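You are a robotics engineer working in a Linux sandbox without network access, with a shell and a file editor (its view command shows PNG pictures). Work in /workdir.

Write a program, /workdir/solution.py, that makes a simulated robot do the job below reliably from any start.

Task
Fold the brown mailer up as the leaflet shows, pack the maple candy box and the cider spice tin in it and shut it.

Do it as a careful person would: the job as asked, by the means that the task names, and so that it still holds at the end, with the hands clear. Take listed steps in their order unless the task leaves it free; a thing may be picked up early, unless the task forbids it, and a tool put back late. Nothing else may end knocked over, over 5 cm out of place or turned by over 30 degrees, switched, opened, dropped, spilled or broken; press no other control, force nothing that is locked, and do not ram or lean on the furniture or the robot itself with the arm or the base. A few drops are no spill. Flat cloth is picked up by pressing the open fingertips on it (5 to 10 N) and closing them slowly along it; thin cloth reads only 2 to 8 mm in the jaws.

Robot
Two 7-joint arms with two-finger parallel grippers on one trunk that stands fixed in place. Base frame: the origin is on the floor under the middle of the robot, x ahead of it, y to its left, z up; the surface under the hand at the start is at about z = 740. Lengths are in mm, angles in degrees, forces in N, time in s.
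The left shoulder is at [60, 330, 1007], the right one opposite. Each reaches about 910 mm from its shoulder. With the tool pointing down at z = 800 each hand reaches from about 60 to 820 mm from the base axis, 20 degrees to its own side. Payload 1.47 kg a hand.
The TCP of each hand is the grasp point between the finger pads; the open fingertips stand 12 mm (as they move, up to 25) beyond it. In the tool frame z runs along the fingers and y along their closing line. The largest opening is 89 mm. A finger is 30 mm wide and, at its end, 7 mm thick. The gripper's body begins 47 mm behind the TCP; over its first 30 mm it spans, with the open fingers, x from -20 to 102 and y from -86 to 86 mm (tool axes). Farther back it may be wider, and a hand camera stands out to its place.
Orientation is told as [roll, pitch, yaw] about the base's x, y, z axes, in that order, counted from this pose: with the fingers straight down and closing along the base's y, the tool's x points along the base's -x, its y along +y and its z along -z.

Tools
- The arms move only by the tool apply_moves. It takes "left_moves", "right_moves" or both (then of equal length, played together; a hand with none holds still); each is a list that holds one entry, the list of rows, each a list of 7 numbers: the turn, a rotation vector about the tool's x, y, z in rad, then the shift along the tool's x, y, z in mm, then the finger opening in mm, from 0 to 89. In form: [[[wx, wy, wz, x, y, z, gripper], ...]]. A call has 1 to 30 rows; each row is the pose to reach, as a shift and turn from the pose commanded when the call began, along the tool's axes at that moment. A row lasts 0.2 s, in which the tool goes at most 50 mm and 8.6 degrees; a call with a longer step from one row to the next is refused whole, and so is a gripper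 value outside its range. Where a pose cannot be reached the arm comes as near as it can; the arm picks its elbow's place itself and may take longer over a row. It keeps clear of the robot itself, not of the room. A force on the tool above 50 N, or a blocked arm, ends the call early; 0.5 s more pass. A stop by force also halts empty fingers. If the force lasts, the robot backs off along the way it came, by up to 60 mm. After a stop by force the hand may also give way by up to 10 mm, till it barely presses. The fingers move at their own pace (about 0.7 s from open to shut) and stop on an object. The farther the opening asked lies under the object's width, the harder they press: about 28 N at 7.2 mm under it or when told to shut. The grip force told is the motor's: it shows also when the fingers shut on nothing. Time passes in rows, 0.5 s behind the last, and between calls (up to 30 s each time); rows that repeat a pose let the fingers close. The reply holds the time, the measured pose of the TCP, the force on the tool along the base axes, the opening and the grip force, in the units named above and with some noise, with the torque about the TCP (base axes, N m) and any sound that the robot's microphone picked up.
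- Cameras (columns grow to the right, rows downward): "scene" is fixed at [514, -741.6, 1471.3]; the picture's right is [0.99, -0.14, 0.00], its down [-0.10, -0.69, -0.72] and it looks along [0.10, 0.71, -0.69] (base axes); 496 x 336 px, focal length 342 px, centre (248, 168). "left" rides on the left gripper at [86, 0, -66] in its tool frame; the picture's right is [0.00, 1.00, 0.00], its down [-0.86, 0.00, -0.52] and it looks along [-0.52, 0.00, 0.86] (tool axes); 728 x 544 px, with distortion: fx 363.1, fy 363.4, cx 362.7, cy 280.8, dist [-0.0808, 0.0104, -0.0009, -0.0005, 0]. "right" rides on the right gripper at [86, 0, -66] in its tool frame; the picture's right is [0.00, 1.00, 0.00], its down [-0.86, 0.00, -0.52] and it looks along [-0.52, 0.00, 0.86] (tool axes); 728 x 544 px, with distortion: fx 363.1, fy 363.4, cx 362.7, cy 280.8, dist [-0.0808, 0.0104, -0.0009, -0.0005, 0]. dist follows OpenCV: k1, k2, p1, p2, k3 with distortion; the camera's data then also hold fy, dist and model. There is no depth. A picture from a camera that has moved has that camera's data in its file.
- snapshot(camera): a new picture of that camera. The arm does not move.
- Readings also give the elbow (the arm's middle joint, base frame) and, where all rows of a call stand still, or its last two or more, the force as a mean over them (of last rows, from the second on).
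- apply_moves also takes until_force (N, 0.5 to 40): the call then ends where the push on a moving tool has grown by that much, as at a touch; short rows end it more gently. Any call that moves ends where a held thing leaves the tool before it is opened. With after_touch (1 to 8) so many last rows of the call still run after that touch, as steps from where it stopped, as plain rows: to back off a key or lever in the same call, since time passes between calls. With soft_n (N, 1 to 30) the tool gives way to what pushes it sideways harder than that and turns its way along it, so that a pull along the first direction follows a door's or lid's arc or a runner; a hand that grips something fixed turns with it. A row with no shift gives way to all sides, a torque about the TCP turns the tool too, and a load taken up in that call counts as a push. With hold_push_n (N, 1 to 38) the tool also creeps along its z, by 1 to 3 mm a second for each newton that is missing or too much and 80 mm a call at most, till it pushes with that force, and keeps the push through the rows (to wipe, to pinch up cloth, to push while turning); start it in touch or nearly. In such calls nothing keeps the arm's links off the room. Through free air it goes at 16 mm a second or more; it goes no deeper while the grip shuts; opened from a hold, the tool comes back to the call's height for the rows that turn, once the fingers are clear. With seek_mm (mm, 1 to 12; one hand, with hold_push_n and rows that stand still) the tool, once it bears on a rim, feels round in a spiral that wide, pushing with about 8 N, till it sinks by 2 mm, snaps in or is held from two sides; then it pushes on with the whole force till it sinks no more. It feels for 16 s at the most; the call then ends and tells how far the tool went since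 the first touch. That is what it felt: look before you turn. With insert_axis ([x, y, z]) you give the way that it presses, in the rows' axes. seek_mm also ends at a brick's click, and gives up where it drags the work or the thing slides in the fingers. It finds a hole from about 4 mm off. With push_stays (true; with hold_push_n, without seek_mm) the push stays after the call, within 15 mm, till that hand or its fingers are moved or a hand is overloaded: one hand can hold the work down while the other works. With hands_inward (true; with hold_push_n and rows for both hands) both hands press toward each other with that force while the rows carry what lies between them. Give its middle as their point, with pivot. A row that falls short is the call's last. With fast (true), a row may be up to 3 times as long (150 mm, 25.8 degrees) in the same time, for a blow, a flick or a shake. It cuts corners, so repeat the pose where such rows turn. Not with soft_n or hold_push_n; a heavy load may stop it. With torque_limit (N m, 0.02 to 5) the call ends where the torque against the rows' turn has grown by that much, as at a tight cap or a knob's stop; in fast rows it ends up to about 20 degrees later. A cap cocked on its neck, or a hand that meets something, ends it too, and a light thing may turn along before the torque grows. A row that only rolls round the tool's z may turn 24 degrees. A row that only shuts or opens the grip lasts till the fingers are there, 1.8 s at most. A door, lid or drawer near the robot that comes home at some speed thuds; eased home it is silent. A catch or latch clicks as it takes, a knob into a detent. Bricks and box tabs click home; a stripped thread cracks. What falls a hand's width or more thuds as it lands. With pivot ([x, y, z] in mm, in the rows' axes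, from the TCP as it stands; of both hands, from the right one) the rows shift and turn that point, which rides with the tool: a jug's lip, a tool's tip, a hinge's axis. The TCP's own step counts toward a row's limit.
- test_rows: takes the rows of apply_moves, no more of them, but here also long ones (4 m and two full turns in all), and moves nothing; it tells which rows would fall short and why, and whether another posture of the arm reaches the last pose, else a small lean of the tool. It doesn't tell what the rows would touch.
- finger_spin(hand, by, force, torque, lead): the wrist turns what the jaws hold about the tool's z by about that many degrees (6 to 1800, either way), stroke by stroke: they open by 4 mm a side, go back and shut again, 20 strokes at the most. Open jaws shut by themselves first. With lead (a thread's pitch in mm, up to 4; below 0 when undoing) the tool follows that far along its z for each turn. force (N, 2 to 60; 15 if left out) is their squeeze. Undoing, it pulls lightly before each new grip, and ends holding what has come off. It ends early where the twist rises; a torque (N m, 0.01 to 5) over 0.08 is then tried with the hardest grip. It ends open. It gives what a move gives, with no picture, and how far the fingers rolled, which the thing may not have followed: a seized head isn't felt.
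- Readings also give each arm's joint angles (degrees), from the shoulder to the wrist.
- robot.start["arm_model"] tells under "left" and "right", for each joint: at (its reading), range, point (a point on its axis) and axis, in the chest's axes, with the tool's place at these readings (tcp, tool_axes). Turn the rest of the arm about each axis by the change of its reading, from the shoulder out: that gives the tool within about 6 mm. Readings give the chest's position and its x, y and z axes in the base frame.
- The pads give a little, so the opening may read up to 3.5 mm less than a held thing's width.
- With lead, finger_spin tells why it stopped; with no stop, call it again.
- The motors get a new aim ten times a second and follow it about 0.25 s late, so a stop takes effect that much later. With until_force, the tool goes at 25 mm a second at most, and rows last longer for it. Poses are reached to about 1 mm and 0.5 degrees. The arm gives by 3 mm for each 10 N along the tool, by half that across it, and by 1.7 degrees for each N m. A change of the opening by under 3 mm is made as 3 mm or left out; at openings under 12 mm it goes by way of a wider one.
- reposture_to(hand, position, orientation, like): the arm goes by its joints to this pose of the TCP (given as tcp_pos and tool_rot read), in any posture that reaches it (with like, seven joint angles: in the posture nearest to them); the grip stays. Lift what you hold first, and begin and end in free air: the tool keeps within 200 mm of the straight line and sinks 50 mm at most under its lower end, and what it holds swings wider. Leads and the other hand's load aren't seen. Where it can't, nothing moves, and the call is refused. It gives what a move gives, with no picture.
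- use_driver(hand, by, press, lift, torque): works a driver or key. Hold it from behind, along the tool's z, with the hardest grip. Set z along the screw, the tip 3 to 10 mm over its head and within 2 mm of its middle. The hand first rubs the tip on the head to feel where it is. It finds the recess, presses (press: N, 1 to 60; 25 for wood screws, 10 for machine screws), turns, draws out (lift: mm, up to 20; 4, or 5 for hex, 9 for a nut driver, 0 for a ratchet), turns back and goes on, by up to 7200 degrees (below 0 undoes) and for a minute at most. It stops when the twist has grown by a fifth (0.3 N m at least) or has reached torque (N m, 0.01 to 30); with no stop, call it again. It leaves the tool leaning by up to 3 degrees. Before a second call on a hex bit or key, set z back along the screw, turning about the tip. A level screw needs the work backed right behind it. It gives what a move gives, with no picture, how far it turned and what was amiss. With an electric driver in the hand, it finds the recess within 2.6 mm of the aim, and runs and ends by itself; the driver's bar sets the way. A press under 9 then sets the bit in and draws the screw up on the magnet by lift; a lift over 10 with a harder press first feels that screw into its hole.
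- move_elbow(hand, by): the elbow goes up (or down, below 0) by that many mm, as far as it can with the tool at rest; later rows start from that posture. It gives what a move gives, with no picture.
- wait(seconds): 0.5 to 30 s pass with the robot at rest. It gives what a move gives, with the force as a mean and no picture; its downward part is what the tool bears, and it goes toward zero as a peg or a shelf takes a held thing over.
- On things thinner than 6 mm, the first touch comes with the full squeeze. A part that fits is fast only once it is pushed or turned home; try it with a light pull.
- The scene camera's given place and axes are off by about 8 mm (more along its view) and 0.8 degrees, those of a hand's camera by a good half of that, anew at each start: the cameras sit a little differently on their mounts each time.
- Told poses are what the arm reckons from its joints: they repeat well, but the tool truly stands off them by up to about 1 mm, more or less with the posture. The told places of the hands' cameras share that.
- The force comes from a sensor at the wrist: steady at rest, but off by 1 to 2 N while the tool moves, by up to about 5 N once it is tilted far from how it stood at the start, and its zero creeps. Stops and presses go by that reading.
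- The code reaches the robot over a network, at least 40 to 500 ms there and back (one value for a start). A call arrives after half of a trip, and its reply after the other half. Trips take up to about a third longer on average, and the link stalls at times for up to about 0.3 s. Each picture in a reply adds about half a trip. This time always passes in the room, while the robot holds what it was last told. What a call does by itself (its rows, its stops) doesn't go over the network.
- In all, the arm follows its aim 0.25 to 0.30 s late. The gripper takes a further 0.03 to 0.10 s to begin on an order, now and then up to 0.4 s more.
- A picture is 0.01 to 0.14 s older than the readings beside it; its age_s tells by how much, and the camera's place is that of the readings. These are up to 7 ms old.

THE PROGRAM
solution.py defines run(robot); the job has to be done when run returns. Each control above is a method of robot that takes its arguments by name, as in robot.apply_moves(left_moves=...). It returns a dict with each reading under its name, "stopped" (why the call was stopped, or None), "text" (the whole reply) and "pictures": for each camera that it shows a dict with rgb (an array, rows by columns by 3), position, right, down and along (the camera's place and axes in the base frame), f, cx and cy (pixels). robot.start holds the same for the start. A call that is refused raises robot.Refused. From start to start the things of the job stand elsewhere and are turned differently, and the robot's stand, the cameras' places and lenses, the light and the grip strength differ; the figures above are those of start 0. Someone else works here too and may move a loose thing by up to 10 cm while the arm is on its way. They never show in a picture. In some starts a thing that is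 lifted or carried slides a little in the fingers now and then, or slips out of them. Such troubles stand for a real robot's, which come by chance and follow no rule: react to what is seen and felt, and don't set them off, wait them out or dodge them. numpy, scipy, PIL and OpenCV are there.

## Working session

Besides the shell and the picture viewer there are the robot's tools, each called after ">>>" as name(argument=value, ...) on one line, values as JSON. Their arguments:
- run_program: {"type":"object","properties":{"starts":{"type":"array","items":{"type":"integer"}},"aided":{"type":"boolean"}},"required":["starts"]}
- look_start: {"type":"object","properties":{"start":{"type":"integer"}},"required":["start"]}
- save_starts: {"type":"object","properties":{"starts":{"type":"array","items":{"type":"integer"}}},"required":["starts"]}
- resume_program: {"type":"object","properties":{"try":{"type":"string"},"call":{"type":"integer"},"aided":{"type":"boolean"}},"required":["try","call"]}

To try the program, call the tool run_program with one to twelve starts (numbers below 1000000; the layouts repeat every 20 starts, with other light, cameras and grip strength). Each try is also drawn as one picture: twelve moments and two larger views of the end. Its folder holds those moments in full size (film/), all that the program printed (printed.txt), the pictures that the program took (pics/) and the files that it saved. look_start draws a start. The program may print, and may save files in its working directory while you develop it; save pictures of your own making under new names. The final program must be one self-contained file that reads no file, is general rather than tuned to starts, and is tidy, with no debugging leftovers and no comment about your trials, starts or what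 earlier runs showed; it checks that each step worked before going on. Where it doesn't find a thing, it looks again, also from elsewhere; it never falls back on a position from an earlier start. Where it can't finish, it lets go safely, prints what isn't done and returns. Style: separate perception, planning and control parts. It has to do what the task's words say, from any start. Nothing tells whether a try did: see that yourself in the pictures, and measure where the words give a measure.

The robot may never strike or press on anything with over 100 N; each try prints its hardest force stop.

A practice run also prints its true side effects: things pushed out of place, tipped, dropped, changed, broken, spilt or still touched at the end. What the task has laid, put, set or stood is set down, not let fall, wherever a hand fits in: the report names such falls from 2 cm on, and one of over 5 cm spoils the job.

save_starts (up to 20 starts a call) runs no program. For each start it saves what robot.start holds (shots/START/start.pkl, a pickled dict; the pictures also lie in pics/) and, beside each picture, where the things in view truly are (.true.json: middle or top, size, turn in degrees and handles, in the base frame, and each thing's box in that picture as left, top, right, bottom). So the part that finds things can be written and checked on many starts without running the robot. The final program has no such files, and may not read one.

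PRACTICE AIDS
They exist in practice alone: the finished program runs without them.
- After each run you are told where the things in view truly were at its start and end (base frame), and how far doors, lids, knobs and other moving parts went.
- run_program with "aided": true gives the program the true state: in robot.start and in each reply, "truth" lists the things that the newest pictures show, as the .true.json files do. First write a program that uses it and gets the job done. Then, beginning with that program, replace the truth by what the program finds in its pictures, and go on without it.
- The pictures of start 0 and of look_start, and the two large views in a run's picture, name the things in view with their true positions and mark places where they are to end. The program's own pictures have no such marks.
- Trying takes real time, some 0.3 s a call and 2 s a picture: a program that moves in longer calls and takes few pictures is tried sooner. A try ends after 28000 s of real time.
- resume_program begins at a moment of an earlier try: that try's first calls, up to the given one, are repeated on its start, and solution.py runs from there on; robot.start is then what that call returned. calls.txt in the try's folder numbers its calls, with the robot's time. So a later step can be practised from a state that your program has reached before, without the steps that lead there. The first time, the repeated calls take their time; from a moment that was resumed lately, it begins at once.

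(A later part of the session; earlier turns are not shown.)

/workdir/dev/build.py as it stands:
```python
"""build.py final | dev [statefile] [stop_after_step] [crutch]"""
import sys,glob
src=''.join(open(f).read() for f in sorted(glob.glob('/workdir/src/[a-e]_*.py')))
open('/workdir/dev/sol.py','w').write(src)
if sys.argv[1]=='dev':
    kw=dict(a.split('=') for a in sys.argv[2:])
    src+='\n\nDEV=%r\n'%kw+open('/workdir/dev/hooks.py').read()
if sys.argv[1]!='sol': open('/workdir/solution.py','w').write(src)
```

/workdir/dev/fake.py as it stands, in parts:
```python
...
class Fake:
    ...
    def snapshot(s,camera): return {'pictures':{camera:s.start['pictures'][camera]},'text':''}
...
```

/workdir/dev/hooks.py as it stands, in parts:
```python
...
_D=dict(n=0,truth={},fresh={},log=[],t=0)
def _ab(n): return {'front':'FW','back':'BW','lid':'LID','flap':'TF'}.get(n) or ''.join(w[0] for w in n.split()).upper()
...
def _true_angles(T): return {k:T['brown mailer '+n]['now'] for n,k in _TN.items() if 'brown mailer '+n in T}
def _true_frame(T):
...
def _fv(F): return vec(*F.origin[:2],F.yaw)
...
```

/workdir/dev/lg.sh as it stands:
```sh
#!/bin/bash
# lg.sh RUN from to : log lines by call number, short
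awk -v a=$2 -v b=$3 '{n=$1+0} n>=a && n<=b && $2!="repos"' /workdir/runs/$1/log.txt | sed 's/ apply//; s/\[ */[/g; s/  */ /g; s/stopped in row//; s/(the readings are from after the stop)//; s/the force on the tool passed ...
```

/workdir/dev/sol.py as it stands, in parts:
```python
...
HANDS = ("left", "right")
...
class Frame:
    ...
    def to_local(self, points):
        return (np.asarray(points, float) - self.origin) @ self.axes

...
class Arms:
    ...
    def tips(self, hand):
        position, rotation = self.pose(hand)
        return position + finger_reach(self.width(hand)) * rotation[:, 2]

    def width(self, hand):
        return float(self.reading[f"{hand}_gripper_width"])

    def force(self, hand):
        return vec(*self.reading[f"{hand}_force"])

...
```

>>> run_program(starts=[14,15,16,17,18,19])

```text
start 14: the program ran to its end; ended at 696 s after 322 calls; force stops 0; side effects: none; picture: runs/042_start14/film.png
truly, at the start (base frame, mm): brown mailer middle [599.0, 40.0, 741.0], turned -78.0 degrees; maple candy box middle [619.0, 353.0, 748.0], turned -48.0 degrees; brown mailer inside top [603.0, 41.0, 743.0], turned -78.0 degrees; cider spice tin middle [581.0, -337.0, 748.0], turned 55.0 degrees; brown mailer left front ear middle [495.0, 140.0, 741.0], turned to -0.0 degrees (shut 90.0, open 0.0); brown mailer left wall top middle [567.0, 198.0, 741.0], turned to 0.0 degrees (shut 90.0, open 0.0); brown mailer left inner wall middle [560.0, 229.0, 741.0], turned to 0.0 degrees (shut 90.0, open 0.0); brown mailer left outer wall middle [573.0, 166.0, 741.0], turned to -0.0 degrees (shut 90.0, open 0.0); brown mailer front wall middle [517.0, 23.0, 741.0], turned to 0.0 degrees (shut 90.0, open 0.0); brown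 mailer left back ear middle [656.0, 173.0, 741.0], turned to 0.0 degrees (shut 90.0, open 0.0); brown mailer back wall middle [681.0, 57.0, 741.0], turned to -0.0 degrees (shut 90.0, open 0.0); brown mailer right front ear middle [542.0, -93.0, 741.0], turned to -0.0 degrees (shut 90.0, open 0.0); brown mailer left lid wing middle [740.0, 180.0, 741.0], turned to 0.0 degrees (shut 90.0, open 0.0); brown mailer right outer wall middle [625.0, -85.0, 741.0], turned to -0.0 degrees (shut 90.0, open 0.0); brown mailer lid middle [761.0, 73.0, 741.0], turned to -0.0 degrees (shut 90.0, open 0.0); brown mailer right wall top middle [631.0, -117.0, 741.0], turned to 0.0 degrees (shut 90.0, open 0.0)
truly, at the end (base frame, mm): brown mailer middle [516.0, -20.0, 741.0], turned -91.0 degrees; brown mailer left wall top middle [517.0, 75.0, 801.0], turned to 86.3 degrees (shut 90.0, open 0.0); brown mailer right wall top middle [516.0, -115.0, 801.0], turned to 90.4 degrees (shut 90.0, open 0.0); brown mailer right lid wing middle [516.0, -104.0, 778.0], turned to 96.5 degrees (shut 90.0, open 0.0); brown mailer left lid wing middle [517.0, 65.0, 778.0], turned to 95.3 degrees (shut 90.0, open 0.0); brown mailer right outer wall middle [515.0, -118.0, 771.0], turned to 89.5 degrees (shut 90.0, open 0.0); brown mailer left outer wall middle [517.0, 79.0, 771.0], turned to 89.5 degrees (shut 90.0, open 0.0); brown mailer left inner wall middle [517.0, 72.0, 772.0], turned to 93.0 degrees (shut 90.0, open 0.0); brown mailer right inner wall middle [516.0, -111.0, 771.0], turned to 88.9 degrees (shut 90.0, open 0.0); brown mailer right front ear middle [485.0, -115.0, 770.0], turned to 89.5 degrees (shut 90.0, open 0.0); brown mailer left front ear middle [487.0, 76.0, 770.0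], turned to 89.5 degrees (shut 90.0, open 0.0); brown mailer lid middle [517.0, -20.0, 800.0], turned to 89.5 degrees (shut 90.0, open 0.0); brown mailer tuck flap middle [465.0, -19.0, 773.0], turned to 90.1 degrees (shut 90.0, open 0.0); brown mailer front wall middle [462.0, -19.0, 771.0], turned to 89.2 degrees (shut 90.0, open 0.0); brown mailer back wall middle [570.0, -20.0, 771.0], turned to 91.1 degrees (shut 90.0, open 0.0)
truly, parts that move: brown mailer left front ear turns from 90 (shut) to 0 (open) degrees: -0 at the start, -0 to 156.8 on the way, 89.5 at the end; brown mailer left wall top turns from 90 (shut) to 0 (open) degrees: 0 at the start, 0 to 98 on the way, 86.3 at the end; brown mailer left inner wall turns from 90 (shut) to 0 (open) degrees: 0 at the start, 0 to 98.9 on the way, 93 at the end; brown mailer left outer wall turns from 90 (shut) to 0 (open) degrees: -0 at the start, -0 to 89.7 on the way, 89.5 at the end; brown mailer front wall turns from 90 (shut) to 0 (open) degrees: 0 at the start, -1.3 to 132.3 on the way, 89.2 at the end; brown mailer left back ear turns from 90 (shut) to 0 (open) degrees: 0 at the start, 0 to 153.1 on the way, 89.5 at the end; brown mailer back wall turns from 90 (shut) to 0 (open) degrees: -0 at the start, -0.4 to 129.3 on the way, 91.1 at the end; brown mailer right front ear turns from 90 (shut) to 0 (open) degrees: -0 at the start, -0 to 161.3 on the way, 89.5 at the end
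Trying to pack the maple candy box: the load slipped out of the left hand.
The mailer is folded, packed and shut.

start 15: the program ran to its end; ended at 628 s after 301 calls; force stops 0; side effects: none; picture: runs/042_start15/film.png
truly, at the start (base frame, mm): brown mailer middle [574.0, -158.0, 741.0], turned -111.0 degrees; maple candy box middle [567.0, 209.0, 748.0], turned -8.0 degrees; brown mailer inside top [578.0, -159.0, 743.0], turned -111.0 degrees; cider spice tin middle [578.0, -422.0, 748.0], turned 72.0 degrees; brown mailer right front ear middle [454.0, -238.0, 741.0], turned to -0.0 degrees (shut 90.0, open 0.0); brown mailer right wall top middle [515.0, -307.0, 741.0], turned to 0.0 degrees (shut 90.0, open 0.0); brown mailer right outer wall middle [527.0, -277.0, 741.0], turned to -0.0 degrees (shut 90.0, open 0.0); brown mailer right inner wall middle [504.0, -337.0, 741.0], turned to 0.0 degrees (shut 90.0, open 0.0); brown mailer front wall middle [497.0, -127.0, 741.0], turned to 0.0 degrees (shut 90.0, open 0.0); brown mailer left front ear middle [541.0, -17.0, 741.0], turned to -0.0 degrees (shut 90.0, open 0.0); brown mailer right back ear middle [607.0, -298.0, 741.0], turned to 0.0 degrees (shut 90.0, open 0.0); brown mailer left wall top middle [633.0, -8.0, 741.0], turned to 0.0 degrees (shut 90.0, open 0.0); brown mailer left outer wall middle [621.0, -39.0, 741.0], turned to -0.0 degrees (shut 90.0, open 0.0); brown mailer left inner wall middle [645.0, 22.0, 741.0], turned to 0.0 degrees (shut 90.0, open 0.0); brown mailer back wall middle [652.0, -188.0, 741.0], turned to -0.0 degrees (shut 90.0, open 0.0)
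truly, at the end (base frame, mm): brown mailer middle [518.0, -21.0, 741.0], turned -91.0 degrees; brown mailer left wall top middle [520.0, 74.0, 801.0], turned to 87.3 degrees (shut 90.0, open 0.0); brown mailer right wall top middle [517.0, -116.0, 801.0], turned to 90.1 degrees (shut 90.0, open 0.0); brown mailer left lid wing middle [520.0, 63.0, 777.0], turned to 96.6 degrees (shut 90.0, open 0.0); brown mailer right lid wing middle [518.0, -106.0, 777.0], turned to 96.6 degrees (shut 90.0, open 0.0); brown mailer left outer wall middle [520.0, 77.0, 771.0], turned to 89.5 degrees (shut 90.0, open 0.0); brown mailer right outer wall middle [517.0, -120.0, 771.0], turned to 89.5 degrees (shut 90.0, open 0.0); brown mailer left inner wall middle [520.0, 70.0, 772.0], turned to 92.0 degrees (shut 90.0, open 0.0); brown mailer right inner wall middle [517.0, -113.0, 772.0], turned to 89.2 degrees (shut 90.0, open 0.0); brown mailer left front ear middle [489.0, 74.0, 770.0], turned to 89.5 degrees (shut 90.0, open 0.0); brown mailer right front ear middle [486.0, -116.0, 770.0], turned to 89.5 degrees (shut 90.0, open 0.0); brown mailer lid middle [519.0, -21.0, 798.0], turned to 91.2 degrees (shut 90.0, open 0.0); brown mailer tuck flap middle [467.0, -21.0, 770.0], turned to 88.3 degrees (shut 90.0, open 0.0); brown mailer front wall middle [464.0, -21.0, 771.0], turned to 89.2 degrees (shut 90.0, open 0.0); brown mailer back wall middle [572.0, -22.0, 771.0], turned to 91.1 degrees (shut 90.0, open 0.0)
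truly, parts that move: brown mailer right front ear turns from 90 (shut) to 0 (open) degrees: -0 at the start, -0 to 161.5 on the way, 89.5 at the end; brown mailer right wall top turns from 90 (shut) to 0 (open) degrees: 0 at the start, 0 to 98.7 on the way, 90.1 at the end; brown mailer right outer wall turns from 90 (shut) to 0 (open) degrees: -0 at the start, -0 to 90.4 on the way, 89.5 at the end; brown mailer right inner wall turns from 90 (shut) to 0 (open) degrees: 0 at the start, 0 to 99.3 on the way, 89.2 at the end; brown mailer front wall turns from 90 (shut) to 0 (open) degrees: 0 at the start, -1.1 to 132 on the way, 89.2 at the end; brown mailer left front ear turns from 90 (shut) to 0 (open) degrees: -0 at the start, -0.1 to 155.8 on the way, 89.5 at the end; brown mailer right back ear turns from 90 (shut) to 0 (open) degrees: 0 at the start, 0 to 150.6 on the way, 89.5 at the end; brown mailer left wall top turns from 90 (shut) to 0 (open) degrees: 0 at the start, 0 to 98 on the way, 87.3 at the end
The mailer is folded, packed and shut.

start 16: the program ran to its end; ended at 695 s after 322 calls; force stops 0; side effects: none; picture: runs/042_start16/film.png
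truly, at the start (base frame, mm): brown mailer middle [597.0, -83.0, 741.0], turned -61.0 degrees; maple candy box middle [608.0, 353.0, 748.0], turned -21.0 degrees; brown mailer inside top [600.0, -81.0, 743.0], turned -61.0 degrees; cider spice tin middle [622.0, -337.0, 748.0], turned 140.0 degrees; brown mailer left inner wall middle [502.0, 86.0, 741.0], turned to 0.0 degrees (shut 90.0, open 0.0); brown mailer left wall top middle [518.0, 58.0, 741.0], turned to 0.0 degrees (shut 90.0, open 0.0); brown mailer left front ear middle [467.0, -19.0, 741.0], turned to -0.0 degrees (shut 90.0, open 0.0); brown mailer left outer wall middle [534.0, 29.0, 741.0], turned to -0.0 degrees (shut 90.0, open 0.0); brown mailer left back ear middle [610.0, 61.0, 741.0], turned to 0.0 degrees (shut 90.0, open 0.0); brown mailer front wall middle [524.0, -123.0, 741.0], turned to 0.0 degrees (shut 90.0, open 0.0)
truly, at the end (base frame, mm): brown mailer middle [517.0, -22.0, 741.0], turned -90.0 degrees; brown mailer right wall top middle [516.0, -117.0, 801.0], turned to 90.1 degrees (shut 90.0, open 0.0); brown mailer left wall top middle [518.0, 74.0, 801.0], turned to 90.0 degrees (shut 90.0, open 0.0); brown mailer left lid wing middle [519.0, 64.0, 777.0], turned to 94.8 degrees (shut 90.0, open 0.0); brown mailer right lid wing middle [517.0, -105.0, 777.0], turned to 99.0 degrees (shut 90.0, open 0.0); brown mailer right outer wall middle [516.0, -120.0, 771.0], turned to 89.5 degrees (shut 90.0, open 0.0); brown mailer left outer wall middle [518.0, 77.0, 771.0], turned to 89.5 degrees (shut 90.0, open 0.0); brown mailer right inner wall middle [516.0, -113.0, 772.0], turned to 89.2 degrees (shut 90.0, open 0.0); brown mailer left inner wall middle [518.0, 70.0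, 772.0], turned to 89.3 degrees (shut 90.0, open 0.0); brown mailer right front ear middle [486.0, -116.0, 770.0], turned to 89.5 degrees (shut 90.0, open 0.0); brown mailer left front ear middle [487.0, 74.0, 770.0], turned to 89.5 degrees (shut 90.0, open 0.0); brown mailer lid middle [517.0, -22.0, 798.0], turned to 91.2 degrees (shut 90.0, open 0.0); brown mailer tuck flap middle [466.0, -21.0, 770.0], turned to 88.3 degrees (shut 90.0, open 0.0); brown mailer front wall middle [463.0, -21.0, 771.0], turned to 89.2 degrees (shut 90.0, open 0.0); brown mailer back wall middle [570.0, -22.0, 771.0], turned to 91.1 degrees (shut 90.0, open 0.0)
truly, parts that move: brown mailer left inner wall turns from 90 (shut) to 0 (open) degrees: 0 at the start, 0 to 98.9 on the way, 89.3 at the end; brown mailer left wall top turns from 90 (shut) to 0 (open) degrees: 0 at the start, 0 to 98.1 on the way, 90 at the end; brown mailer left front ear turns from 90 (shut) to 0 (open) degrees: -0 at the start, -0.3 to 163.1 on the way, 89.5 at the end; brown mailer left outer wall turns from 90 (shut) to 0 (open) degrees: -0 at the start, -0.1 to 90 on the way, 89.5 at the end; brown mailer left back ear turns from 90 (shut) to 0 (open) degrees: 0 at the start, 0 to 152 on the way, 89.5 at the end; brown mailer front wall turns from 90 (shut) to 0 (open) degrees: 0 at the start, -0.9 to 134.3 on the way, 89.2 at the end; brown mailer left lid wing turns from 90 (shut) to 0 (open) degrees: 0 at the start, 0 to 163.8 on the way, 94.8 at the end; brown mailer back wall turns from 90 (shut) to 0 (open) degrees: -0 at the start, -0.2 to 129.1 on the way, 91.1 at the end
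The mailer is folded, packed and shut.

start 17: the program ran to its end; ended at 655 s after 302 calls; force stops 0; side effects: none; picture: runs/042_start17/film.png
truly, at the start (base frame, mm): brown mailer middle [573.0, -84.0, 741.0], turned -117.0 degrees; maple candy box middle [619.0, 282.0, 748.0], turned 65.0 degrees; brown mailer inside top [577.0, -86.0, 743.0], turned -117.0 degrees; cider spice tin middle [621.0, -367.0, 748.0], turned -32.0 degrees; brown mailer right wall top middle [500.0, -227.0, 741.0], turned to 0.0 degrees (shut 90.0, open 0.0); brown mailer right inner wall middle [485.0, -256.0, 741.0], turned to 0.0 degrees (shut 90.0, open 0.0); brown mailer right outer wall middle [515.0, -198.0, 741.0], turned to -0.0 degrees (shut 90.0, open 0.0); brown mailer right front ear middle [446.0, -152.0, 741.0], turned to -0.0 degrees (shut 90.0, open 0.0); brown mailer right back ear middle [592.0, -227.0, 741.0], turned to 0.0 degrees (shut 90.0, open 0.0); battery charger middle [710.0, 730.0, 890.0], turned 90.0 degrees; brown mailer front wall middle [499.0, -46.0, 741.0], turned to 0.0 degrees (shut 90.0, open 0.0); brown mailer right lid wing middle [671.0, -257.0, 741.0], turned to 0.0 degrees (shut 90.0, open 0.0); brown mailer back wall middle [648.0, -122.0, 741.0], turned to -0.0 degrees (shut 90.0, open 0.0); brown mailer lid middle [720.0, -160.0, 741.0], turned to -0.0 degrees (shut 90.0, open 0.0); brown mailer left front ear middle [555.0, 59.0, 741.0], turned to -0.0 degrees (shut 90.0, open 0.0); brown mailer left outer wall middle [632.0, 30.0, 741.0], turned to -0.0 degrees (shut 90.0, open 0.0)
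truly, at the end (base frame, mm): brown mailer middle [519.0, -20.0, 741.0], turned -91.0 degrees; brown mailer right wall top middle [518.0, -115.0, 801.0], turned to 89.1 degrees (shut 90.0, open 0.0); brown mailer left wall top middle [521.0, 75.0, 801.0], turned to 87.7 degrees (shut 90.0, open 0.0); brown mailer right lid wing middle [519.0, -104.0, 777.0], turned to 96.7 degrees (shut 90.0, open 0.0); brown mailer right outer wall middle [518.0, -118.0, 771.0], turned to 89.5 degrees (shut 90.0, open 0.0); brown mailer left lid wing middle [521.0, 65.0, 777.0], turned to 96.7 degrees (shut 90.0, open 0.0); brown mailer left outer wall middle [521.0, 79.0, 771.0], turned to 89.5 degrees (shut 90.0, open 0.0); brown mailer right inner wall middle [518.0, -111.0, 772.0], turned to 90.2 degrees (shut 90.0, open 0.0); brown mailer left inner wall middle [521.0, 72.0, 772.0], turned to 91.6 degrees (shut 90.0, open 0.0); brown mailer right front ear middle [488.0, -115.0, 770.0], turned to 89.5 degrees (shut 90.0, open 0.0); brown mailer left front ear middle [490.0, 76.0, 770.0], turned to 89.5 degrees (shut 90.0, open 0.0); brown mailer lid middle [520.0, -20.0, 798.0], turned to 91.2 degrees (shut 90.0, open 0.0); brown mailer tuck flap middle [468.0, -19.0, 770.0], turned to 88.3 degrees (shut 90.0, open 0.0); brown mailer front wall middle [465.0, -19.0, 771.0], turned to 89.2 degrees (shut 90.0, open 0.0); brown mailer back wall middle [573.0, -20.0, 771.0], turned to 91.1 degrees (shut 90.0, open 0.0)
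truly, parts that move: brown mailer right wall top turns from 90 (shut) to 0 (open) degrees: 0 at the start, 0 to 98.2 on the way, 89.1 at the end; brown mailer right inner wall turns from 90 (shut) to 0 (open) degrees: 0 at the start, 0 to 97.4 on the way, 90.2 at the end; brown mailer right outer wall turns from 90 (shut) to 0 (open) degrees: -0 at the start, -0 to 90.4 on the way, 89.5 at the end; brown mailer right front ear turns from 90 (shut) to 0 (open) degrees: -0 at the start, -0 to 163.4 on the way, 89.5 at the end; brown mailer right back ear turns from 90 (shut) to 0 (open) degrees: 0 at the start, 0 to 150.9 on the way, 89.5 at the end; brown mailer front wall turns from 90 (shut) to 0 (open) degrees: 0 at the start, -1.1 to 132.7 on the way, 89.2 at the end; brown mailer right lid wing turns from 90 (shut) to 0 (open) degrees: 0 at the start, 0 to 163.7 on the way, 96.7 at the end; brown mailer back wall turns from 90 (shut) to 0 (open) degrees: -0 at the start, -0.3 to 129.7 on the way, 91.1 at the end
The mailer is folded, packed and shut.

start 18: the program ran to its end; ended at 831 s after 327 calls; force stops 0; side effects: none; picture: runs/042_start18/film.png
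truly, at the start (base frame, mm): brown mailer middle [586.0, -135.0, 741.0], turned -76.0 degrees; maple candy box middle [630.0, 198.0, 748.0], turned -168.0 degrees; brown mailer inside top [590.0, -134.0, 743.0], turned -76.0 degrees; cider spice tin middle [626.0, -420.0, 748.0], turned -109.0 degrees; brown mailer right front ear middle [534.0, -270.0, 741.0], turned to -0.0 degrees (shut 90.0, open 0.0); brown mailer right inner wall middle [632.0, -322.0, 741.0], turned to 0.0 degrees (shut 90.0, open 0.0); brown mailer right wall top middle [624.0, -291.0, 741.0], turned to 0.0 degrees (shut 90.0, open 0.0); brown mailer right outer wall middle [616.0, -259.0, 741.0], turned to -0.0 degrees (shut 90.0, open 0.0); brown mailer left inner wall middle [539.0, 53.0, 741.0], turned to 0.0 degrees (shut 90.0, open 0.0); brown mailer left wall top middle [547.0, 22.0, 741.0], turned to 0.0 degrees (shut 90.0, open 0.0); brown mailer front wall middle [505.0, -155.0, 741.0], turned to 0.0 degrees (shut 90.0, open 0.0); brown mailer left front ear middle [477.0, -39.0, 741.0], turned to -0.0 degrees (shut 90.0, open 0.0); brown mailer left outer wall middle [555.0, -10.0, 741.0], turned to -0.0 degrees (shut 90.0, open 0.0); brown mailer right back ear middle [694.0, -230.0, 741.0], turned to 0.0 degrees (shut 90.0, open 0.0); brown mailer left back ear middle [637.0, 0.0, 741.0], turned to 0.0 degrees (shut 90.0, open 0.0); brown mailer back wall middle [667.0, -115.0, 741.0], turned to -0.0 degrees (shut 90.0, open 0.0)
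truly, at the end (base frame, mm): brown mailer middle [517.0, -22.0, 741.0], turned -91.0 degrees; brown mailer right wall top middle [515.0, -118.0, 800.0], turned to 91.1 degrees (shut 90.0, open 0.0); brown mailer left wall top middle [519.0, 73.0, 801.0], turned to 89.3 degrees (shut 90.0, open 0.0); brown mailer right lid wing middle [516.0, -106.0, 777.0], turned to 98.8 degrees (shut 90.0, open 0.0); brown mailer right outer wall middle [515.0, -121.0, 771.0], turned to 89.5 degrees (shut 90.0, open 0.0); brown mailer left lid wing middle [519.0, 62.0, 777.0], turned to 97.7 degrees (shut 90.0, open 0.0); brown mailer right inner wall middle [515.0, -114.0, 771.0], turned to 88.3 degrees (shut 90.0, open 0.0); brown mailer left outer wall middle [519.0, 76.0, 771.0], turned to 89.5 degrees (shut 90.0, open 0.0); brown mailer right front ear middle [484.0, -117.0, 770.0], turned to 89.5 degrees (shut 90.0, open 0.0); brown mailer left inner wall middle [519.0, 69.0, 772.0], turned to 90.0 degrees (shut 90.0, open 0.0); brown mailer left front ear middle [488.0, 73.0, 770.0], turned to 89.5 degrees (shut 90.0, open 0.0); brown mailer lid middle [517.0, -22.0, 798.0], turned to 91.2 degrees (shut 90.0, open 0.0); brown mailer tuck flap middle [465.0, -21.0, 770.0], turned to 88.3 degrees (shut 90.0, open 0.0); brown mailer front wall middle [462.0, -21.0, 771.0], turned to 89.3 degrees (shut 90.0, open 0.0); brown mailer back wall middle [570.0, -24.0, 771.0], turned to 91.1 degrees (shut 90.0, open 0.0)
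truly, parts that move: brown mailer right front ear turns from 90 (shut) to 0 (open) degrees: -0 at the start, -1.1 to 161.9 on the way, 89.5 at the end; brown mailer right inner wall turns from 90 (shut) to 0 (open) degrees: 0 at the start, 0 to 98.9 on the way, 88.3 at the end; brown mailer right wall top turns from 90 (shut) to 0 (open) degrees: 0 at the start, 0 to 98.3 on the way, 91.1 at the end; brown mailer right outer wall turns from 90 (shut) to 0 (open) degrees: -0 at the start, -0 to 90.5 on the way, 89.5 at the end; brown mailer left inner wall turns from 90 (shut) to 0 (open) degrees: 0 at the start, 0 to 99.3 on the way, 90 at the end; brown mailer left wall top turns from 90 (shut) to 0 (open) degrees: 0 at the start, 0 to 98.1 on the way, 89.3 at the end; brown mailer front wall turns from 90 (shut) to 0 (open) degrees: 0 at the start, -1.1 to 129 on the way, 89.3 at the end; brown mailer left front ear turns from 90 (shut) to 0 (open) degrees: -0 at the start, -0 to 158.1 on the way, 89.5 at the end
Trying to pack the cider spice tin: the load slipped out of the right hand.
The mailer is folded, packed and shut.

start 19: the program ran to its end; ended at 446 s after 190 calls; force stops 0; side effects: none; picture: runs/042_start19/film.png
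truly, at the start (base frame, mm): brown mailer middle [547.0, -119.0, 741.0], turned -103.0 degrees; maple candy box middle [527.0, 227.0, 748.0], turned 145.0 degrees; brown mailer inside top [551.0, -120.0, 743.0], turned -103.0 degrees; cider spice tin middle [549.0, -376.0, 748.0], turned -167.0 degrees; brown mailer left front ear middle [493.0, 15.0, 741.0], turned to -0.0 degrees (shut 90.0, open 0.0); brown mailer left inner wall middle [589.0, 70.0, 741.0], turned to 0.0 degrees (shut 90.0, open 0.0); brown mailer left wall top middle [582.0, 38.0, 741.0], turned to 0.0 degrees (shut 90.0, open 0.0); brown mailer left outer wall middle [575.0, 6.0, 741.0], turned to -0.0 degrees (shut 90.0, open 0.0); brown mailer front wall middle [466.0, -101.0, 741.0], turned to 0.0 degrees (shut 90.0, open 0.0); brown mailer right front ear middle [441.0, -217.0, 741.0], turned to -0.0 degrees (shut 90.0, open 0.0); brown mailer left back ear middle [653.0, -21.0, 741.0], turned to 0.0 degrees (shut 90.0, open 0.0); brown mailer right outer wall middle [519.0, -244.0, 741.0], turned to -0.0 degrees (shut 90.0, open 0.0); brown mailer right wall top middle [512.0, -276.0, 741.0], turned to 0.0 degrees (shut 90.0, open 0.0); brown mailer right inner wall middle [505.0, -307.0, 741.0], turned to 0.0 degrees (shut 90.0, open 0.0); brown mailer back wall middle [629.0, -137.0, 741.0], turned to -0.0 degrees (shut 90.0, open 0.0); brown mailer right back ear middle [602.0, -253.0, 741.0], turned to 0.0 degrees (shut 90.0, open 0.0)
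truly, at the end (base frame, mm): brown mailer middle [416.0, -11.0, 741.0], turned -93.0 degrees; maple candy box middle [527.0, 227.0, 748.0], turned 145.0 degrees; brown mailer inside top [420.0, -12.0, 743.0], turned -93.0 degrees; cider spice tin middle [549.0, -376.0, 748.0], turned -167.0 degrees; brown mailer right inner wall middle [410.0, -123.0, 806.0], turned to 69.7 degrees (shut 90.0, open 0.0); brown mailer left lid wing middle [506.0, 92.0, 849.0], turned to -0.0 degrees (shut 90.0, open 0.0); brown mailer right lid wing middle [492.0, -124.0, 850.0], turned to 6.7 degrees (shut 90.0, open 0.0); brown mailer right wall top middle [408.0, -148.0, 790.0], turned to 35.4 degrees (shut 90.0, open 0.0); brown mailer right front ear middle [374.0, -105.0, 774.0], turned to 88.7 degrees (shut 90.0, open 0.0); brown mailer left front ear middle [385.0, 85.0, 774.0], turned to 90.0 degrees (shut 90.0, open 0.0); brown mailer left back ear middle [460.0, 82.0, 775.0], turned to 88.3 degrees (shut 90.0, open 0.0); brown mailer right back ear middle [449.0, -110.0, 775.0], turned to 86.8 degrees (shut 90.0, open 0.0); brown mailer right outer wall middle [409.0, -129.0, 764.0], turned to 49.2 degrees (shut 90.0, open 0.0); brown mailer lid middle [500.0, -16.0, 849.0], turned to -0.7 degrees (shut 90.0, open 0.0); brown mailer tuck flap middle [521.0, -17.0, 924.0], turned to 1.0 degrees (shut 90.0, open 0.0); brown mailer left outer wall middle [423.0, 116.0, 742.0], turned to 0.1 degrees (shut 90.0, open 0.0)
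truly, parts that move: brown mailer left front ear turns from 90 (shut) to 0 (open) degrees: -0 at the start, -0 to 157.6 on the way, 90 at the end; brown mailer left inner wall turns from 90 (shut) to 0 (open) degrees: 0 at the start, 0 to 0.1 on the way, 0.1 at the end; brown mailer left wall top turns from 90 (shut) to 0 (open) degrees: 0 at the start, 0 to 0.3 on the way, 0.2 at the end; brown mailer left outer wall turns from 90 (shut) to 0 (open) degrees: -0 at the start, -0 to 0.7 on the way, 0.1 at the end; brown mailer front wall turns from 90 (shut) to 0 (open) degrees: 0 at the start, -1 to 130.8 on the way, 77.5 at the end; brown mailer right front ear turns from 90 (shut) to 0 (open) degrees: -0 at the start, -0 to 166 on the way, 88.7 at the end; brown mailer left back ear turns from 90 (shut) to 0 (open) degrees: 0 at the start, 0 to 150.4 on the way, 88.3 at the end; brown mailer right outer wall turns from 90 (shut) to 0 (open) degrees: -0 at the start, -0 to 90.7 on the way, 49.2 at the end
Trying to lock the right wall: the tabs did not click home.
Trying to lock the right wall: the tabs did not click home.
Trying to lock the right wall: the tabs did not click home.
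Not done: lock the right wall; lock the left wall; draw the box onto the table; bend the lid's left wing; bend the lid's right wing; bend the tuck flap; pack the maple candy box; pack the cider spice tin; shut the lid.
```

```bash
cd /workdir; cp solution.py dev/solution_042.py; python3 dev/build.py dev quiet=1 last=6 tries=2
```

```text
(no output)
```

>>> run_program(starts=[19], aided=true)

```text
start 19: the program ran to its end; ended at 310 s after 130 calls; force stops 0; side effects: none; picture: runs/043_start19/film.png
truly, at the start (base frame, mm): brown mailer middle [547.0, -119.0, 741.0], turned -103.0 degrees; maple candy box middle [527.0, 227.0, 748.0], turned 145.0 degrees; brown mailer inside top [551.0, -120.0, 743.0], turned -103.0 degrees; cider spice tin middle [549.0, -376.0, 748.0], turned -167.0 degrees; brown mailer left front ear middle [493.0, 15.0, 741.0], turned to -0.0 degrees (shut 90.0, open 0.0); brown mailer left inner wall middle [589.0, 70.0, 741.0], turned to 0.0 degrees (shut 90.0, open 0.0); brown mailer left wall top middle [582.0, 38.0, 741.0], turned to 0.0 degrees (shut 90.0, open 0.0); brown mailer left outer wall middle [575.0, 6.0, 741.0], turned to -0.0 degrees (shut 90.0, open 0.0); brown mailer front wall middle [466.0, -101.0, 741.0], turned to 0.0 degrees (shut 90.0, open 0.0); brown mailer right front ear middle [441.0, -217.0, 741.0], turned to -0.0 degrees (shut 90.0, open 0.0); brown mailer left back ear middle [653.0, -21.0, 741.0], turned to 0.0 degrees (shut 90.0, open 0.0); brown mailer right outer wall middle [519.0, -244.0, 741.0], turned to -0.0 degrees (shut 90.0, open 0.0); brown mailer right wall top middle [512.0, -276.0, 741.0], turned to 0.0 degrees (shut 90.0, open 0.0); brown mailer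 right inner wall middle [505.0, -307.0, 741.0], turned to 0.0 degrees (shut 90.0, open 0.0); brown mailer back wall middle [629.0, -137.0, 741.0], turned to -0.0 degrees (shut 90.0, open 0.0); brown mailer right back ear middle [602.0, -253.0, 741.0], turned to 0.0 degrees (shut 90.0, open 0.0)
truly, at the end (base frame, mm): brown mailer middle [418.0, -12.0, 741.0], turned -93.0 degrees; maple candy box middle [527.0, 227.0, 748.0], turned 145.0 degrees; brown mailer inside top [422.0, -13.0, 743.0], turned -93.0 degrees; cider spice tin middle [549.0, -376.0, 748.0], turned -167.0 degrees; brown mailer left lid wing middle [477.0, 93.0, 853.0], turned to 0.0 degrees (shut 90.0, open 0.0); brown mailer right lid wing middle [466.0, -124.0, 853.0], turned to -1.5 degrees (shut 90.0, open 0.0); brown mailer right wall top middle [412.0, -107.0, 800.0], turned to 93.7 degrees (shut 90.0, open 0.0); brown mailer tuck flap middle [470.0, -15.0, 931.0], turned to 1.0 degrees (shut 90.0, open 0.0); brown mailer lid middle [471.0, -15.0, 853.0], turned to 0.7 degrees (shut 90.0, open 0.0); brown mailer right outer wall middle [412.0, -111.0, 771.0], turned to 89.6 degrees (shut 90.0, open 0.0); brown mailer right inner wall middle [413.0, -104.0, 771.0], turned to 85.6 degrees (shut 90.0, open 0.0); brown mailer right front ear middle [383.0, -106.0, 769.0], turned to 89.5 degrees (shut 90.0, open 0.0); brown mailer left front ear middle [393.0, 84.0, 769.0], turned to 90.0 degrees (shut 90.0, open 0.0); brown mailer left back ear middle [453.0, 81.0, 770.0], turned to 88.9 degrees (shut 90.0, open 0.0); brown mailer left outer wall middle [424.0, 115.0, 742.0], turned to 0.0 degrees (shut 90.0, open 0.0); brown mailer front wall middle [364.0, -9.0, 771.0], turned to 90.9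 degrees (shut 90.0, open 0.0)
truly, parts that move: brown mailer left front ear turns from 90 (shut) to 0 (open) degrees: -0 at the start, -0 to 158.1 on the way, 90 at the end; brown mailer left inner wall turns from 90 (shut) to 0 (open) degrees: 0 at the start, 0 to 0 on the way, -0 at the end; brown mailer left wall top turns from 90 (shut) to 0 (open) degrees: 0 at the start, 0 to 0 on the way, -0 at the end; brown mailer left outer wall turns from 90 (shut) to 0 (open) degrees: -0 at the start, -0 to -0 on the way, 0 at the end; brown mailer front wall turns from 90 (shut) to 0 (open) degrees: 0 at the start, -1.1 to 130 on the way, 90.9 at the end; brown mailer right front ear turns from 90 (shut) to 0 (open) degrees: -0 at the start, -0 to 165.6 on the way, 89.5 at the end; brown mailer left back ear turns from 90 (shut) to 0 (open) degrees: 0 at the start, 0 to 150.6 on the way, 88.9 at the end; brown mailer right outer wall turns from 90 (shut) to 0 (open) degrees: -0 at the start, -0 to 90.4 on the way, 89.6 at the end
  cal True [ 545.8 -118.7  -12.6] [-1.6  0.3  0.1] edge [390.8   0.   -0.1]
END 130 309.6
```

```bash
cd /workdir; ls runs/042_start19 | head; sed -n 100,135p runs/042_start19/calls.txt | cut -c1-170; dev/lg.sh 043_start19 106 130 170
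```

```text
calls.txt
film
film.png
pics
printed.txt
solution.py
100 232.7 s reposture_to
101 240.2 s apply_moves
102 243.4 s apply_moves
103 244.8 s apply_moves
104 246.1 s reposture_to
105 246.1 s snapshot
106 246.2 s snapshot
107 249.4 s reposture_to
108 254.3 s apply_moves
109 260.1 s apply_moves
110 261.2 s apply_moves
111 263.8 s reposture_to
112 263.9 s snapshot
113 264.0 s snapshot
114 266.2 s apply_moves
115 268.8 s apply_moves
116 271.2 s apply_moves
117 272.8 s apply_moves
118 272.9 s snapshot
119 273.0 s snapshot
120 276.8 s reposture_to
121 283.5 s apply_moves
122 287.3 s apply_moves
123 293.8 s wait
124 299.6 s apply_moves
125 302.8 s apply_moves
126 304.2 s apply_moves
127 305.8 s apply_moves
128 307.2 s apply_moves
129 308.5 s apply_moves
130 310.9 s apply_moves
131 313.0 s reposture_to
132 314.0 s apply_moves
133 315.5 s reposture_to
134 315.5 s snapshot
135 315.6 s snapshot
 106 fit q0.79 ev116 [417.8 -12. -3. ] e[-1.2 -0. 0.4] BW75/75 FW77/77
108 r[-12.5 -157.4 91.1] F[0.6 -1. -0.3] w0.0 FW77 BW75 LFE93 LBE89 RFE97 RBE88 RO60 RT7 RI6
109 r[-3.6 -238. 61.7] F[0.3 0. -0.3] w0.0 FW77 BW75 LID1 LFE93 LBE89 RO44 RT1 RI1
110 r[-4.2 -238.1 129.5] F[0.4 -0.2 -0.6] w0.0 FW77 BW75 LID1 LFE93 LBE89 RFE97 RT1 RI1
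 113 fit q0.78 ev91 [417.8 -11.7 -3. ] e[-1.3 0.2 0.3] RO46
114 l[-0. 52.2 10.3] F[-0.3 0.1 0. ] w0.0 FW77 BW74 LID1 LFE93 LBE89 RFE97 RBE88
115 l[0.7 94.5 22.1] F[-0.4 0.2 0.4] w3.3 FW77 BW74 LID1 LFE91 LBE91 RT1 RI1
116 l[2.7 92.6 6.6] F[-6.2 4.5 23.3] w3.3 FW93 BW91 LFE91 LBE91 RI1
117 l[1.2 94.4 9. ] F[-0.2 0.4 0.2] w3.0 FW92 BW92 LFE90 LBE90 RI1
 119 fit q0.86 ev90 [417.6 -11.8 -3.4] e[-0.3 0.2 -0.3] FW91/92 BW91/92
121 r[-5.4 -63.5 84.8] F[-0.1 -2. 1. ] w0.0 LFE91 LBE91 RFE97 RBE90 RO90 RT52 RI12 RW-2
122 r[-3.9 -82. 21.7] F[0.5 -0.1 2. ] w37.4 FW91 LFE90 LBE90 RFE95 RBE90 RO90 RT98 RI46 RW-2
123 wait l[0.5 94.5 9.1] F[0. 0.2 0.3] w3.3 r[-3.9 -82. 21.3] F[-0.1 -0.3 1. ] w37.7 FW91 LFE90 LBE90 RFE94 RBE90 RO90 RT98 RI46 RW-2
124 r[-4. -95.2 9.5] F[0.2 -0.1 -0.5] w25.5 LFE90 LBE90 RFE90 RBE90 RO90 RT80 RI99 RW-2
125 r[-3.8 -93.6 64. ] F[-1.3 -0.4 5.8] w0.0 ['heard: click, click'] LFE90 LBE90 RFE90 RBE90 RO90 RT80 RI99 RW-2
126 r[-4.1 -93.7 62.6] F[1.2 0.5 20.1] w0.0 LFE90 LBE90 RFE90 RBE90 RO90 RT94 RI86 RW-2
127 r[-5.9 -95.1 72.9] F[0.2 0.1 -0.6] w0.0 LFE90 LBE90 RFE90 RBE90 RO90 RT94 RI86 RW-2
128 r[-5.5 -95.5 129.5] F[0.1 -0.1 -0.4] w0.0 FW91 BW90 LFE90 LBE90 RT94 RW-2
129 l[0.1 94.3 8.7] F[0. 0.2 0. ] w14.8 FW91 BW90 LFE90 LBE89 RT94 RW-2
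130 l[-0.5 94.6 130.4] F[-0.3 0.3 -0.2] w14.8 LFE90 LBE89 RFE90 RBE90 RO90 RT94 RI86 RW-2
```

```bash
cd /workdir; cat > dev/probe.py <<'E'
r=job.arms.robot
for c in ('scene','left','right'): r.snapshot(camera=c)
T=_D['truth']; TF=_true_frame(T)
print('frame',_fv(TF),' '.join(f'{_ab(n)}{v:.1f}' for n,v in _true_angles(T).items() if abs(v)>1))
for h in HANDS: print(h,TF.to_local(job.arms.tips(h)),job.arms.width(h),job.arms.force(h))
E
python3 dev/build.py dev quiet=1 last=-1 pre=/workdir/dev/probe.py
```

```text
(no output)
```

>>> resume_program(try="042_start19", call=122, aided=true)

```text
start 19: the program ran to its end; ended at 288 s after 3 calls; force stops 0; side effects: gift box left front ear is still touched; gift box left back ear is still touched; gift box right side is still touched; gift box right inner is still touched; picture: runs/044_start19/film.png
truly, at the start (base frame, mm): brown mailer middle [547.0, -119.0, 741.0], turned -103.0 degrees; maple candy box middle [527.0, 227.0, 748.0], turned 145.0 degrees; brown mailer inside top [551.0, -120.0, 743.0], turned -103.0 degrees; cider spice tin middle [549.0, -376.0, 748.0], turned -167.0 degrees; brown mailer left front ear middle [493.0, 15.0, 741.0], turned to -0.0 degrees (shut 90.0, open 0.0); brown mailer left inner wall middle [589.0, 70.0, 741.0], turned to 0.0 degrees (shut 90.0, open 0.0); brown mailer left wall top middle [582.0, 38.0, 741.0], turned to 0.0 degrees (shut 90.0, open 0.0); brown mailer left outer wall middle [575.0, 6.0, 741.0], turned to -0.0 degrees (shut 90.0, open 0.0); brown mailer front wall middle [466.0, -101.0, 741.0], turned to 0.0 degrees (shut 90.0, open 0.0); brown mailer right front ear middle [441.0, -217.0, 741.0], turned to -0.0 degrees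 (shut 90.0, open 0.0); brown mailer left back ear middle [653.0, -21.0, 741.0], turned to 0.0 degrees (shut 90.0, open 0.0); brown mailer right outer wall middle [519.0, -244.0, 741.0], turned to -0.0 degrees (shut 90.0, open 0.0); brown mailer right wall top middle [512.0, -276.0, 741.0], turned to 0.0 degrees (shut 90.0, open 0.0); brown mailer right inner wall middle [505.0, -307.0, 741.0], turned to 0.0 degrees (shut 90.0, open 0.0); brown mailer back wall middle [629.0, -137.0, 741.0], turned to -0.0 degrees (shut 90.0, open 0.0); brown mailer right back ear middle [602.0, -253.0, 741.0], turned to 0.0 degrees (shut 90.0, open 0.0)
truly, at the end (base frame, mm): brown mailer middle [421.0, -11.0, 742.0], turned -92.0 degrees; maple candy box middle [527.0, 227.0, 748.0], turned 145.0 degrees; brown mailer inside top [425.0, -12.0, 743.0], turned -92.0 degrees; cider spice tin middle [549.0, -376.0, 748.0], turned -167.0 degrees; brown mailer right inner wall middle [418.0, -88.0, 781.0], turned to 91.8 degrees (shut 90.0, open 0.0); brown mailer right wall top middle [417.0, -107.0, 803.0], turned to 53.4 degrees (shut 90.0, open 0.0); brown mailer right outer wall middle [417.0, -110.0, 771.0], turned to 89.5 degrees (shut 90.0, open 0.0); brown mailer left front ear middle [394.0, 84.0, 770.0], turned to 90.7 degrees (shut 90.0, open 0.0); brown mailer right front ear middle [386.0, -102.0, 770.0], turned to 97.5 degrees (shut 90.0, open 0.0); brown mailer left back ear middle [463.0, 81.0, 775.0], turned to 90.8 degrees (shut 90.0, open 0.0); brown mailer left outer wall middle [426.0, 116.0, 742.0], turned to 0.7 degrees (shut 90.0, open 0.0); brown mailer left wall top middle [427.0, 149.0, 743.0], turned to 0.3 degrees (shut 90.0, open 0.0); brown mailer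 front wall middle [366.0, -9.0, 771.0], turned to 88.8 degrees (shut 90.0, open 0.0); brown mailer left inner wall middle [429.0, 182.0, 743.0], turned to 0.1 degrees (shut 90.0, open 0.0); brown mailer back wall middle [482.0, -14.0, 770.0], turned to 75.2 degrees (shut 90.0, open 0.0); brown mailer right lid wing middle [498.0, -123.0, 850.0], turned to 6.2 degrees (shut 90.0, open 0.0)
truly, parts that move: brown mailer left front ear turns from 90 (shut) to 0 (open) degrees: -0 at the start, -0 to 157.6 on the way, 90.7 at the end; brown mailer left inner wall turns from 90 (shut) to 0 (open) degrees: 0 at the start, 0 to 0.1 on the way, 0.1 at the end; brown mailer left wall top turns from 90 (shut) to 0 (open) degrees: 0 at the start, 0 to 0.3 on the way, 0.3 at the end; brown mailer left outer wall turns from 90 (shut) to 0 (open) degrees: -0 at the start, -0 to 0.7 on the way, 0.7 at the end; brown mailer front wall turns from 90 (shut) to 0 (open) degrees: 0 at the start, -1 to 130.8 on the way, 88.8 at the end; brown mailer right front ear turns from 90 (shut) to 0 (open) degrees: -0 at the start, -0 to 166 on the way, 97.5 at the end; brown mailer left back ear turns from 90 (shut) to 0 (open) degrees: 0 at the start, 0 to 150.4 on the way, 90.8 at the end; brown mailer right outer wall turns from 90 (shut) to 0 (open) degrees: -0 at the start, -0 to 90.7 on the way, 89.5 at the end
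frame [421.  -11.2  -2.3] FW88.8 BW75.2 LFE90.7 LBE90.9 RFE97.5 RBE91.9 RO89.5 RT53.5 RI91.6 RW6.2
left [-1.1 93.9  7.6] 3.3 [-0.5  0.8  0.4]
right [ -7.1 -81.3  23.1] 38.5 [0.4 0.1 3.7]
END 3 0
```

>>> resume_program(try="042_start19", call=117, aided=true)

```text
start 19: the program ran to its end; ended at 273 s after 3 calls; force stops 0; side effects: gift box left front ear is still touched; gift box left back ear is still touched; picture: runs/045_start19/film.png
truly, at the start (base frame, mm): brown mailer middle [547.0, -119.0, 741.0], turned -103.0 degrees; maple candy box middle [527.0, 227.0, 748.0], turned 145.0 degrees; brown mailer inside top [551.0, -120.0, 743.0], turned -103.0 degrees; cider spice tin middle [549.0, -376.0, 748.0], turned -167.0 degrees; brown mailer left front ear middle [493.0, 15.0, 741.0], turned to -0.0 degrees (shut 90.0, open 0.0); brown mailer left inner wall middle [589.0, 70.0, 741.0], turned to 0.0 degrees (shut 90.0, open 0.0); brown mailer left wall top middle [582.0, 38.0, 741.0], turned to 0.0 degrees (shut 90.0, open 0.0); brown mailer left outer wall middle [575.0, 6.0, 741.0], turned to -0.0 degrees (shut 90.0, open 0.0); brown mailer front wall middle [466.0, -101.0, 741.0], turned to 0.0 degrees (shut 90.0, open 0.0); brown mailer right front ear middle [441.0, -217.0, 741.0], turned to -0.0 degrees (shut 90.0, open 0.0); brown mailer left back ear middle [653.0, -21.0, 741.0], turned to 0.0 degrees (shut 90.0, open 0.0); brown mailer right outer wall middle [519.0, -244.0, 741.0], turned to -0.0 degrees (shut 90.0, open 0.0); brown mailer right wall top middle [512.0, -276.0, 741.0], turned to 0.0 degrees (shut 90.0, open 0.0); brown mailer right inner wall middle [505.0, -307.0, 741.0], turned to 0.0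 degrees (shut 90.0, open 0.0); brown mailer back wall middle [629.0, -137.0, 741.0], turned to -0.0 degrees (shut 90.0, open 0.0); brown mailer right back ear middle [602.0, -253.0, 741.0], turned to 0.0 degrees (shut 90.0, open 0.0)
truly, at the end (base frame, mm): brown mailer middle [419.0, -12.0, 744.0], turned -93.0 degrees; maple candy box middle [527.0, 227.0, 748.0], turned 145.0 degrees; brown mailer inside top [423.0, -12.0, 745.0], turned -93.0 degrees; cider spice tin middle [549.0, -376.0, 748.0], turned -167.0 degrees; brown mailer left front ear middle [395.0, 84.0, 771.0], turned to 90.3 degrees (shut 90.0, open 0.0); brown mailer left back ear middle [453.0, 81.0, 771.0], turned to 90.3 degrees (shut 90.0, open 0.0); brown mailer left outer wall middle [425.0, 116.0, 744.0], turned to 0.0 degrees (shut 90.0, open 0.0); brown mailer left wall top middle [427.0, 149.0, 744.0], turned to -0.0 degrees (shut 90.0, open 0.0); brown mailer left lid wing middle [474.0, 94.0, 855.0], turned to 0.0 degrees (shut 90.0, open 0.0); brown mailer left inner wall middle [429.0, 181.0, 744.0], turned to -0.0 degrees (shut 90.0, open 0.0); brown mailer front wall middle [366.0, -9.0, 773.0], turned to 92.5 degrees (shut 90.0, open 0.0); brown mailer back wall middle [472.0, -15.0, 773.0], turned to 92.2 degrees (shut 90.0, open 0.0); brown mailer right lid wing middle [463.0, -123.0, 855.0], turned to 0.0 degrees (shut 90.0, open 0.0); brown mailer lid middle [468.0, -14.0, 855.0], turned to 0.9 degrees (shut 90.0, open 0.0); brown mailer right inner wall middle [411.0, -177.0, 810.0], turned to 1.4 degrees (shut 90.0, open 0.0); brown mailer tuck flap middle [464.0, -14.0, 933.0], turned to 1.0 degrees (shut 90.0, open 0.0)
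truly, parts that move: brown mailer left front ear turns from 90 (shut) to 0 (open) degrees: -0 at the start, -0 to 157.6 on the way, 90.3 at the end; brown mailer left inner wall turns from 90 (shut) to 0 (open) degrees: 0 at the start, 0 to 0 on the way, -0 at the end; brown mailer left wall top turns from 90 (shut) to 0 (open) degrees: 0 at the start, 0 to 0 on the way, -0 at the end; brown mailer left outer wall turns from 90 (shut) to 0 (open) degrees: -0 at the start, -0 to -0 on the way, 0 at the end; brown mailer front wall turns from 90 (shut) to 0 (open) degrees: 0 at the start, -1 to 130.8 on the way, 92.5 at the end; brown mailer right front ear turns from 90 (shut) to 0 (open) degrees: -0 at the start, -0 to 166 on the way, 97.5 at the end; brown mailer left back ear turns from 90 (shut) to 0 (open) degrees: 0 at the start, 0 to 150.4 on the way, 90.3 at the end; brown mailer right outer wall turns from 90 (shut) to 0 (open) degrees: -0 at the start, -0 to 59 on the way, 44.3 at the end
frame [419. -12.  -3.] FW92.5 BW92.2 LFE90.3 LBE90.3 RI1.4
left [-0.5 94.7  7.7] 3.3 [-0.4  0.2 -0.2]
right [  -8.8 -155.9  199.5] 0.0 [ 0.3  0.  -0.5]
END 3 0
```

```bash
cd /workdir; ls runs/042_start19/pics | grep png | tail -32 | tr '\n' ' '; cat dev/P.py | head -40
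```

```text
055_left.png 056_right.png 067_left.png 068_right.png 078_left.png 079_right.png 093_left.png 094_right.png 105_left.png 106_right.png 111_left.png 112_right.png 124_left.png 125_right.png 133_left.png 134_right.png 141_left.png 142_right.png 147_left.png 148_right.png 166_left.png 167_right.png 174_left.png 175_right.png 181_left.png 182_right.png 199_left.png 200_right.png 208_left.png 209_right.png 214_left.png 215_right.png import json,glob,os,pickle,time
exec(open('/workdir/src/a_geometry.py').read()+open('/workdir/src/b_perception.py').read())
np.set_printoptions(precision=1,suppress=True,linewidth=200)
def load(path,mount=np.zeros(6)):
    c=json.load(open(path.replace('.png','.json')))
    c={k:(np.array(v,float) if isinstance(v,list) else v) for k,v in c.items()}
    c['rgb']=cv2.imread(path)[:,:,::-1].copy(); return View(path[:-4].split('_')[-1],c,mount)
def truth0(i):
    T={}
    for c in ['scene','left','right']:
        for t in json.load(open(f'/workdir/shots/{i}/pics/000_{c}.true.json'))['things']: T[t['name']]=t
    return T
def fs(F): return 'None' if F is None else '(%.1f %.1f %.1f)'%(*F.origin[:2],F.yaw)
def draw(view,shape,edge,sc=1):
    im=np.ascontiguousarray(view.picture['rgb'][:,:,::-1]); im=cv2.resize(im,None,fx=sc,fy=sc,interpolation=cv2.INTER_CUBIC)
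    o=Outline(view,shape,edge,6); w=(o.strengths*np.exp(-.5*(o.offsets/2)**2)).max(1) if len(o.pixels) else []
    for p,g,k in zip(o.pixels,o.on_green,w):
        cv2.circle(im,tuple(np.round((p+.5)*sc*16-8).astype(int).tolist()),16,((255,0,0) if g else (255,255,0)) if k>.2 else (0,0,255),-1,cv2.LINE_AA,4)
    return im
```

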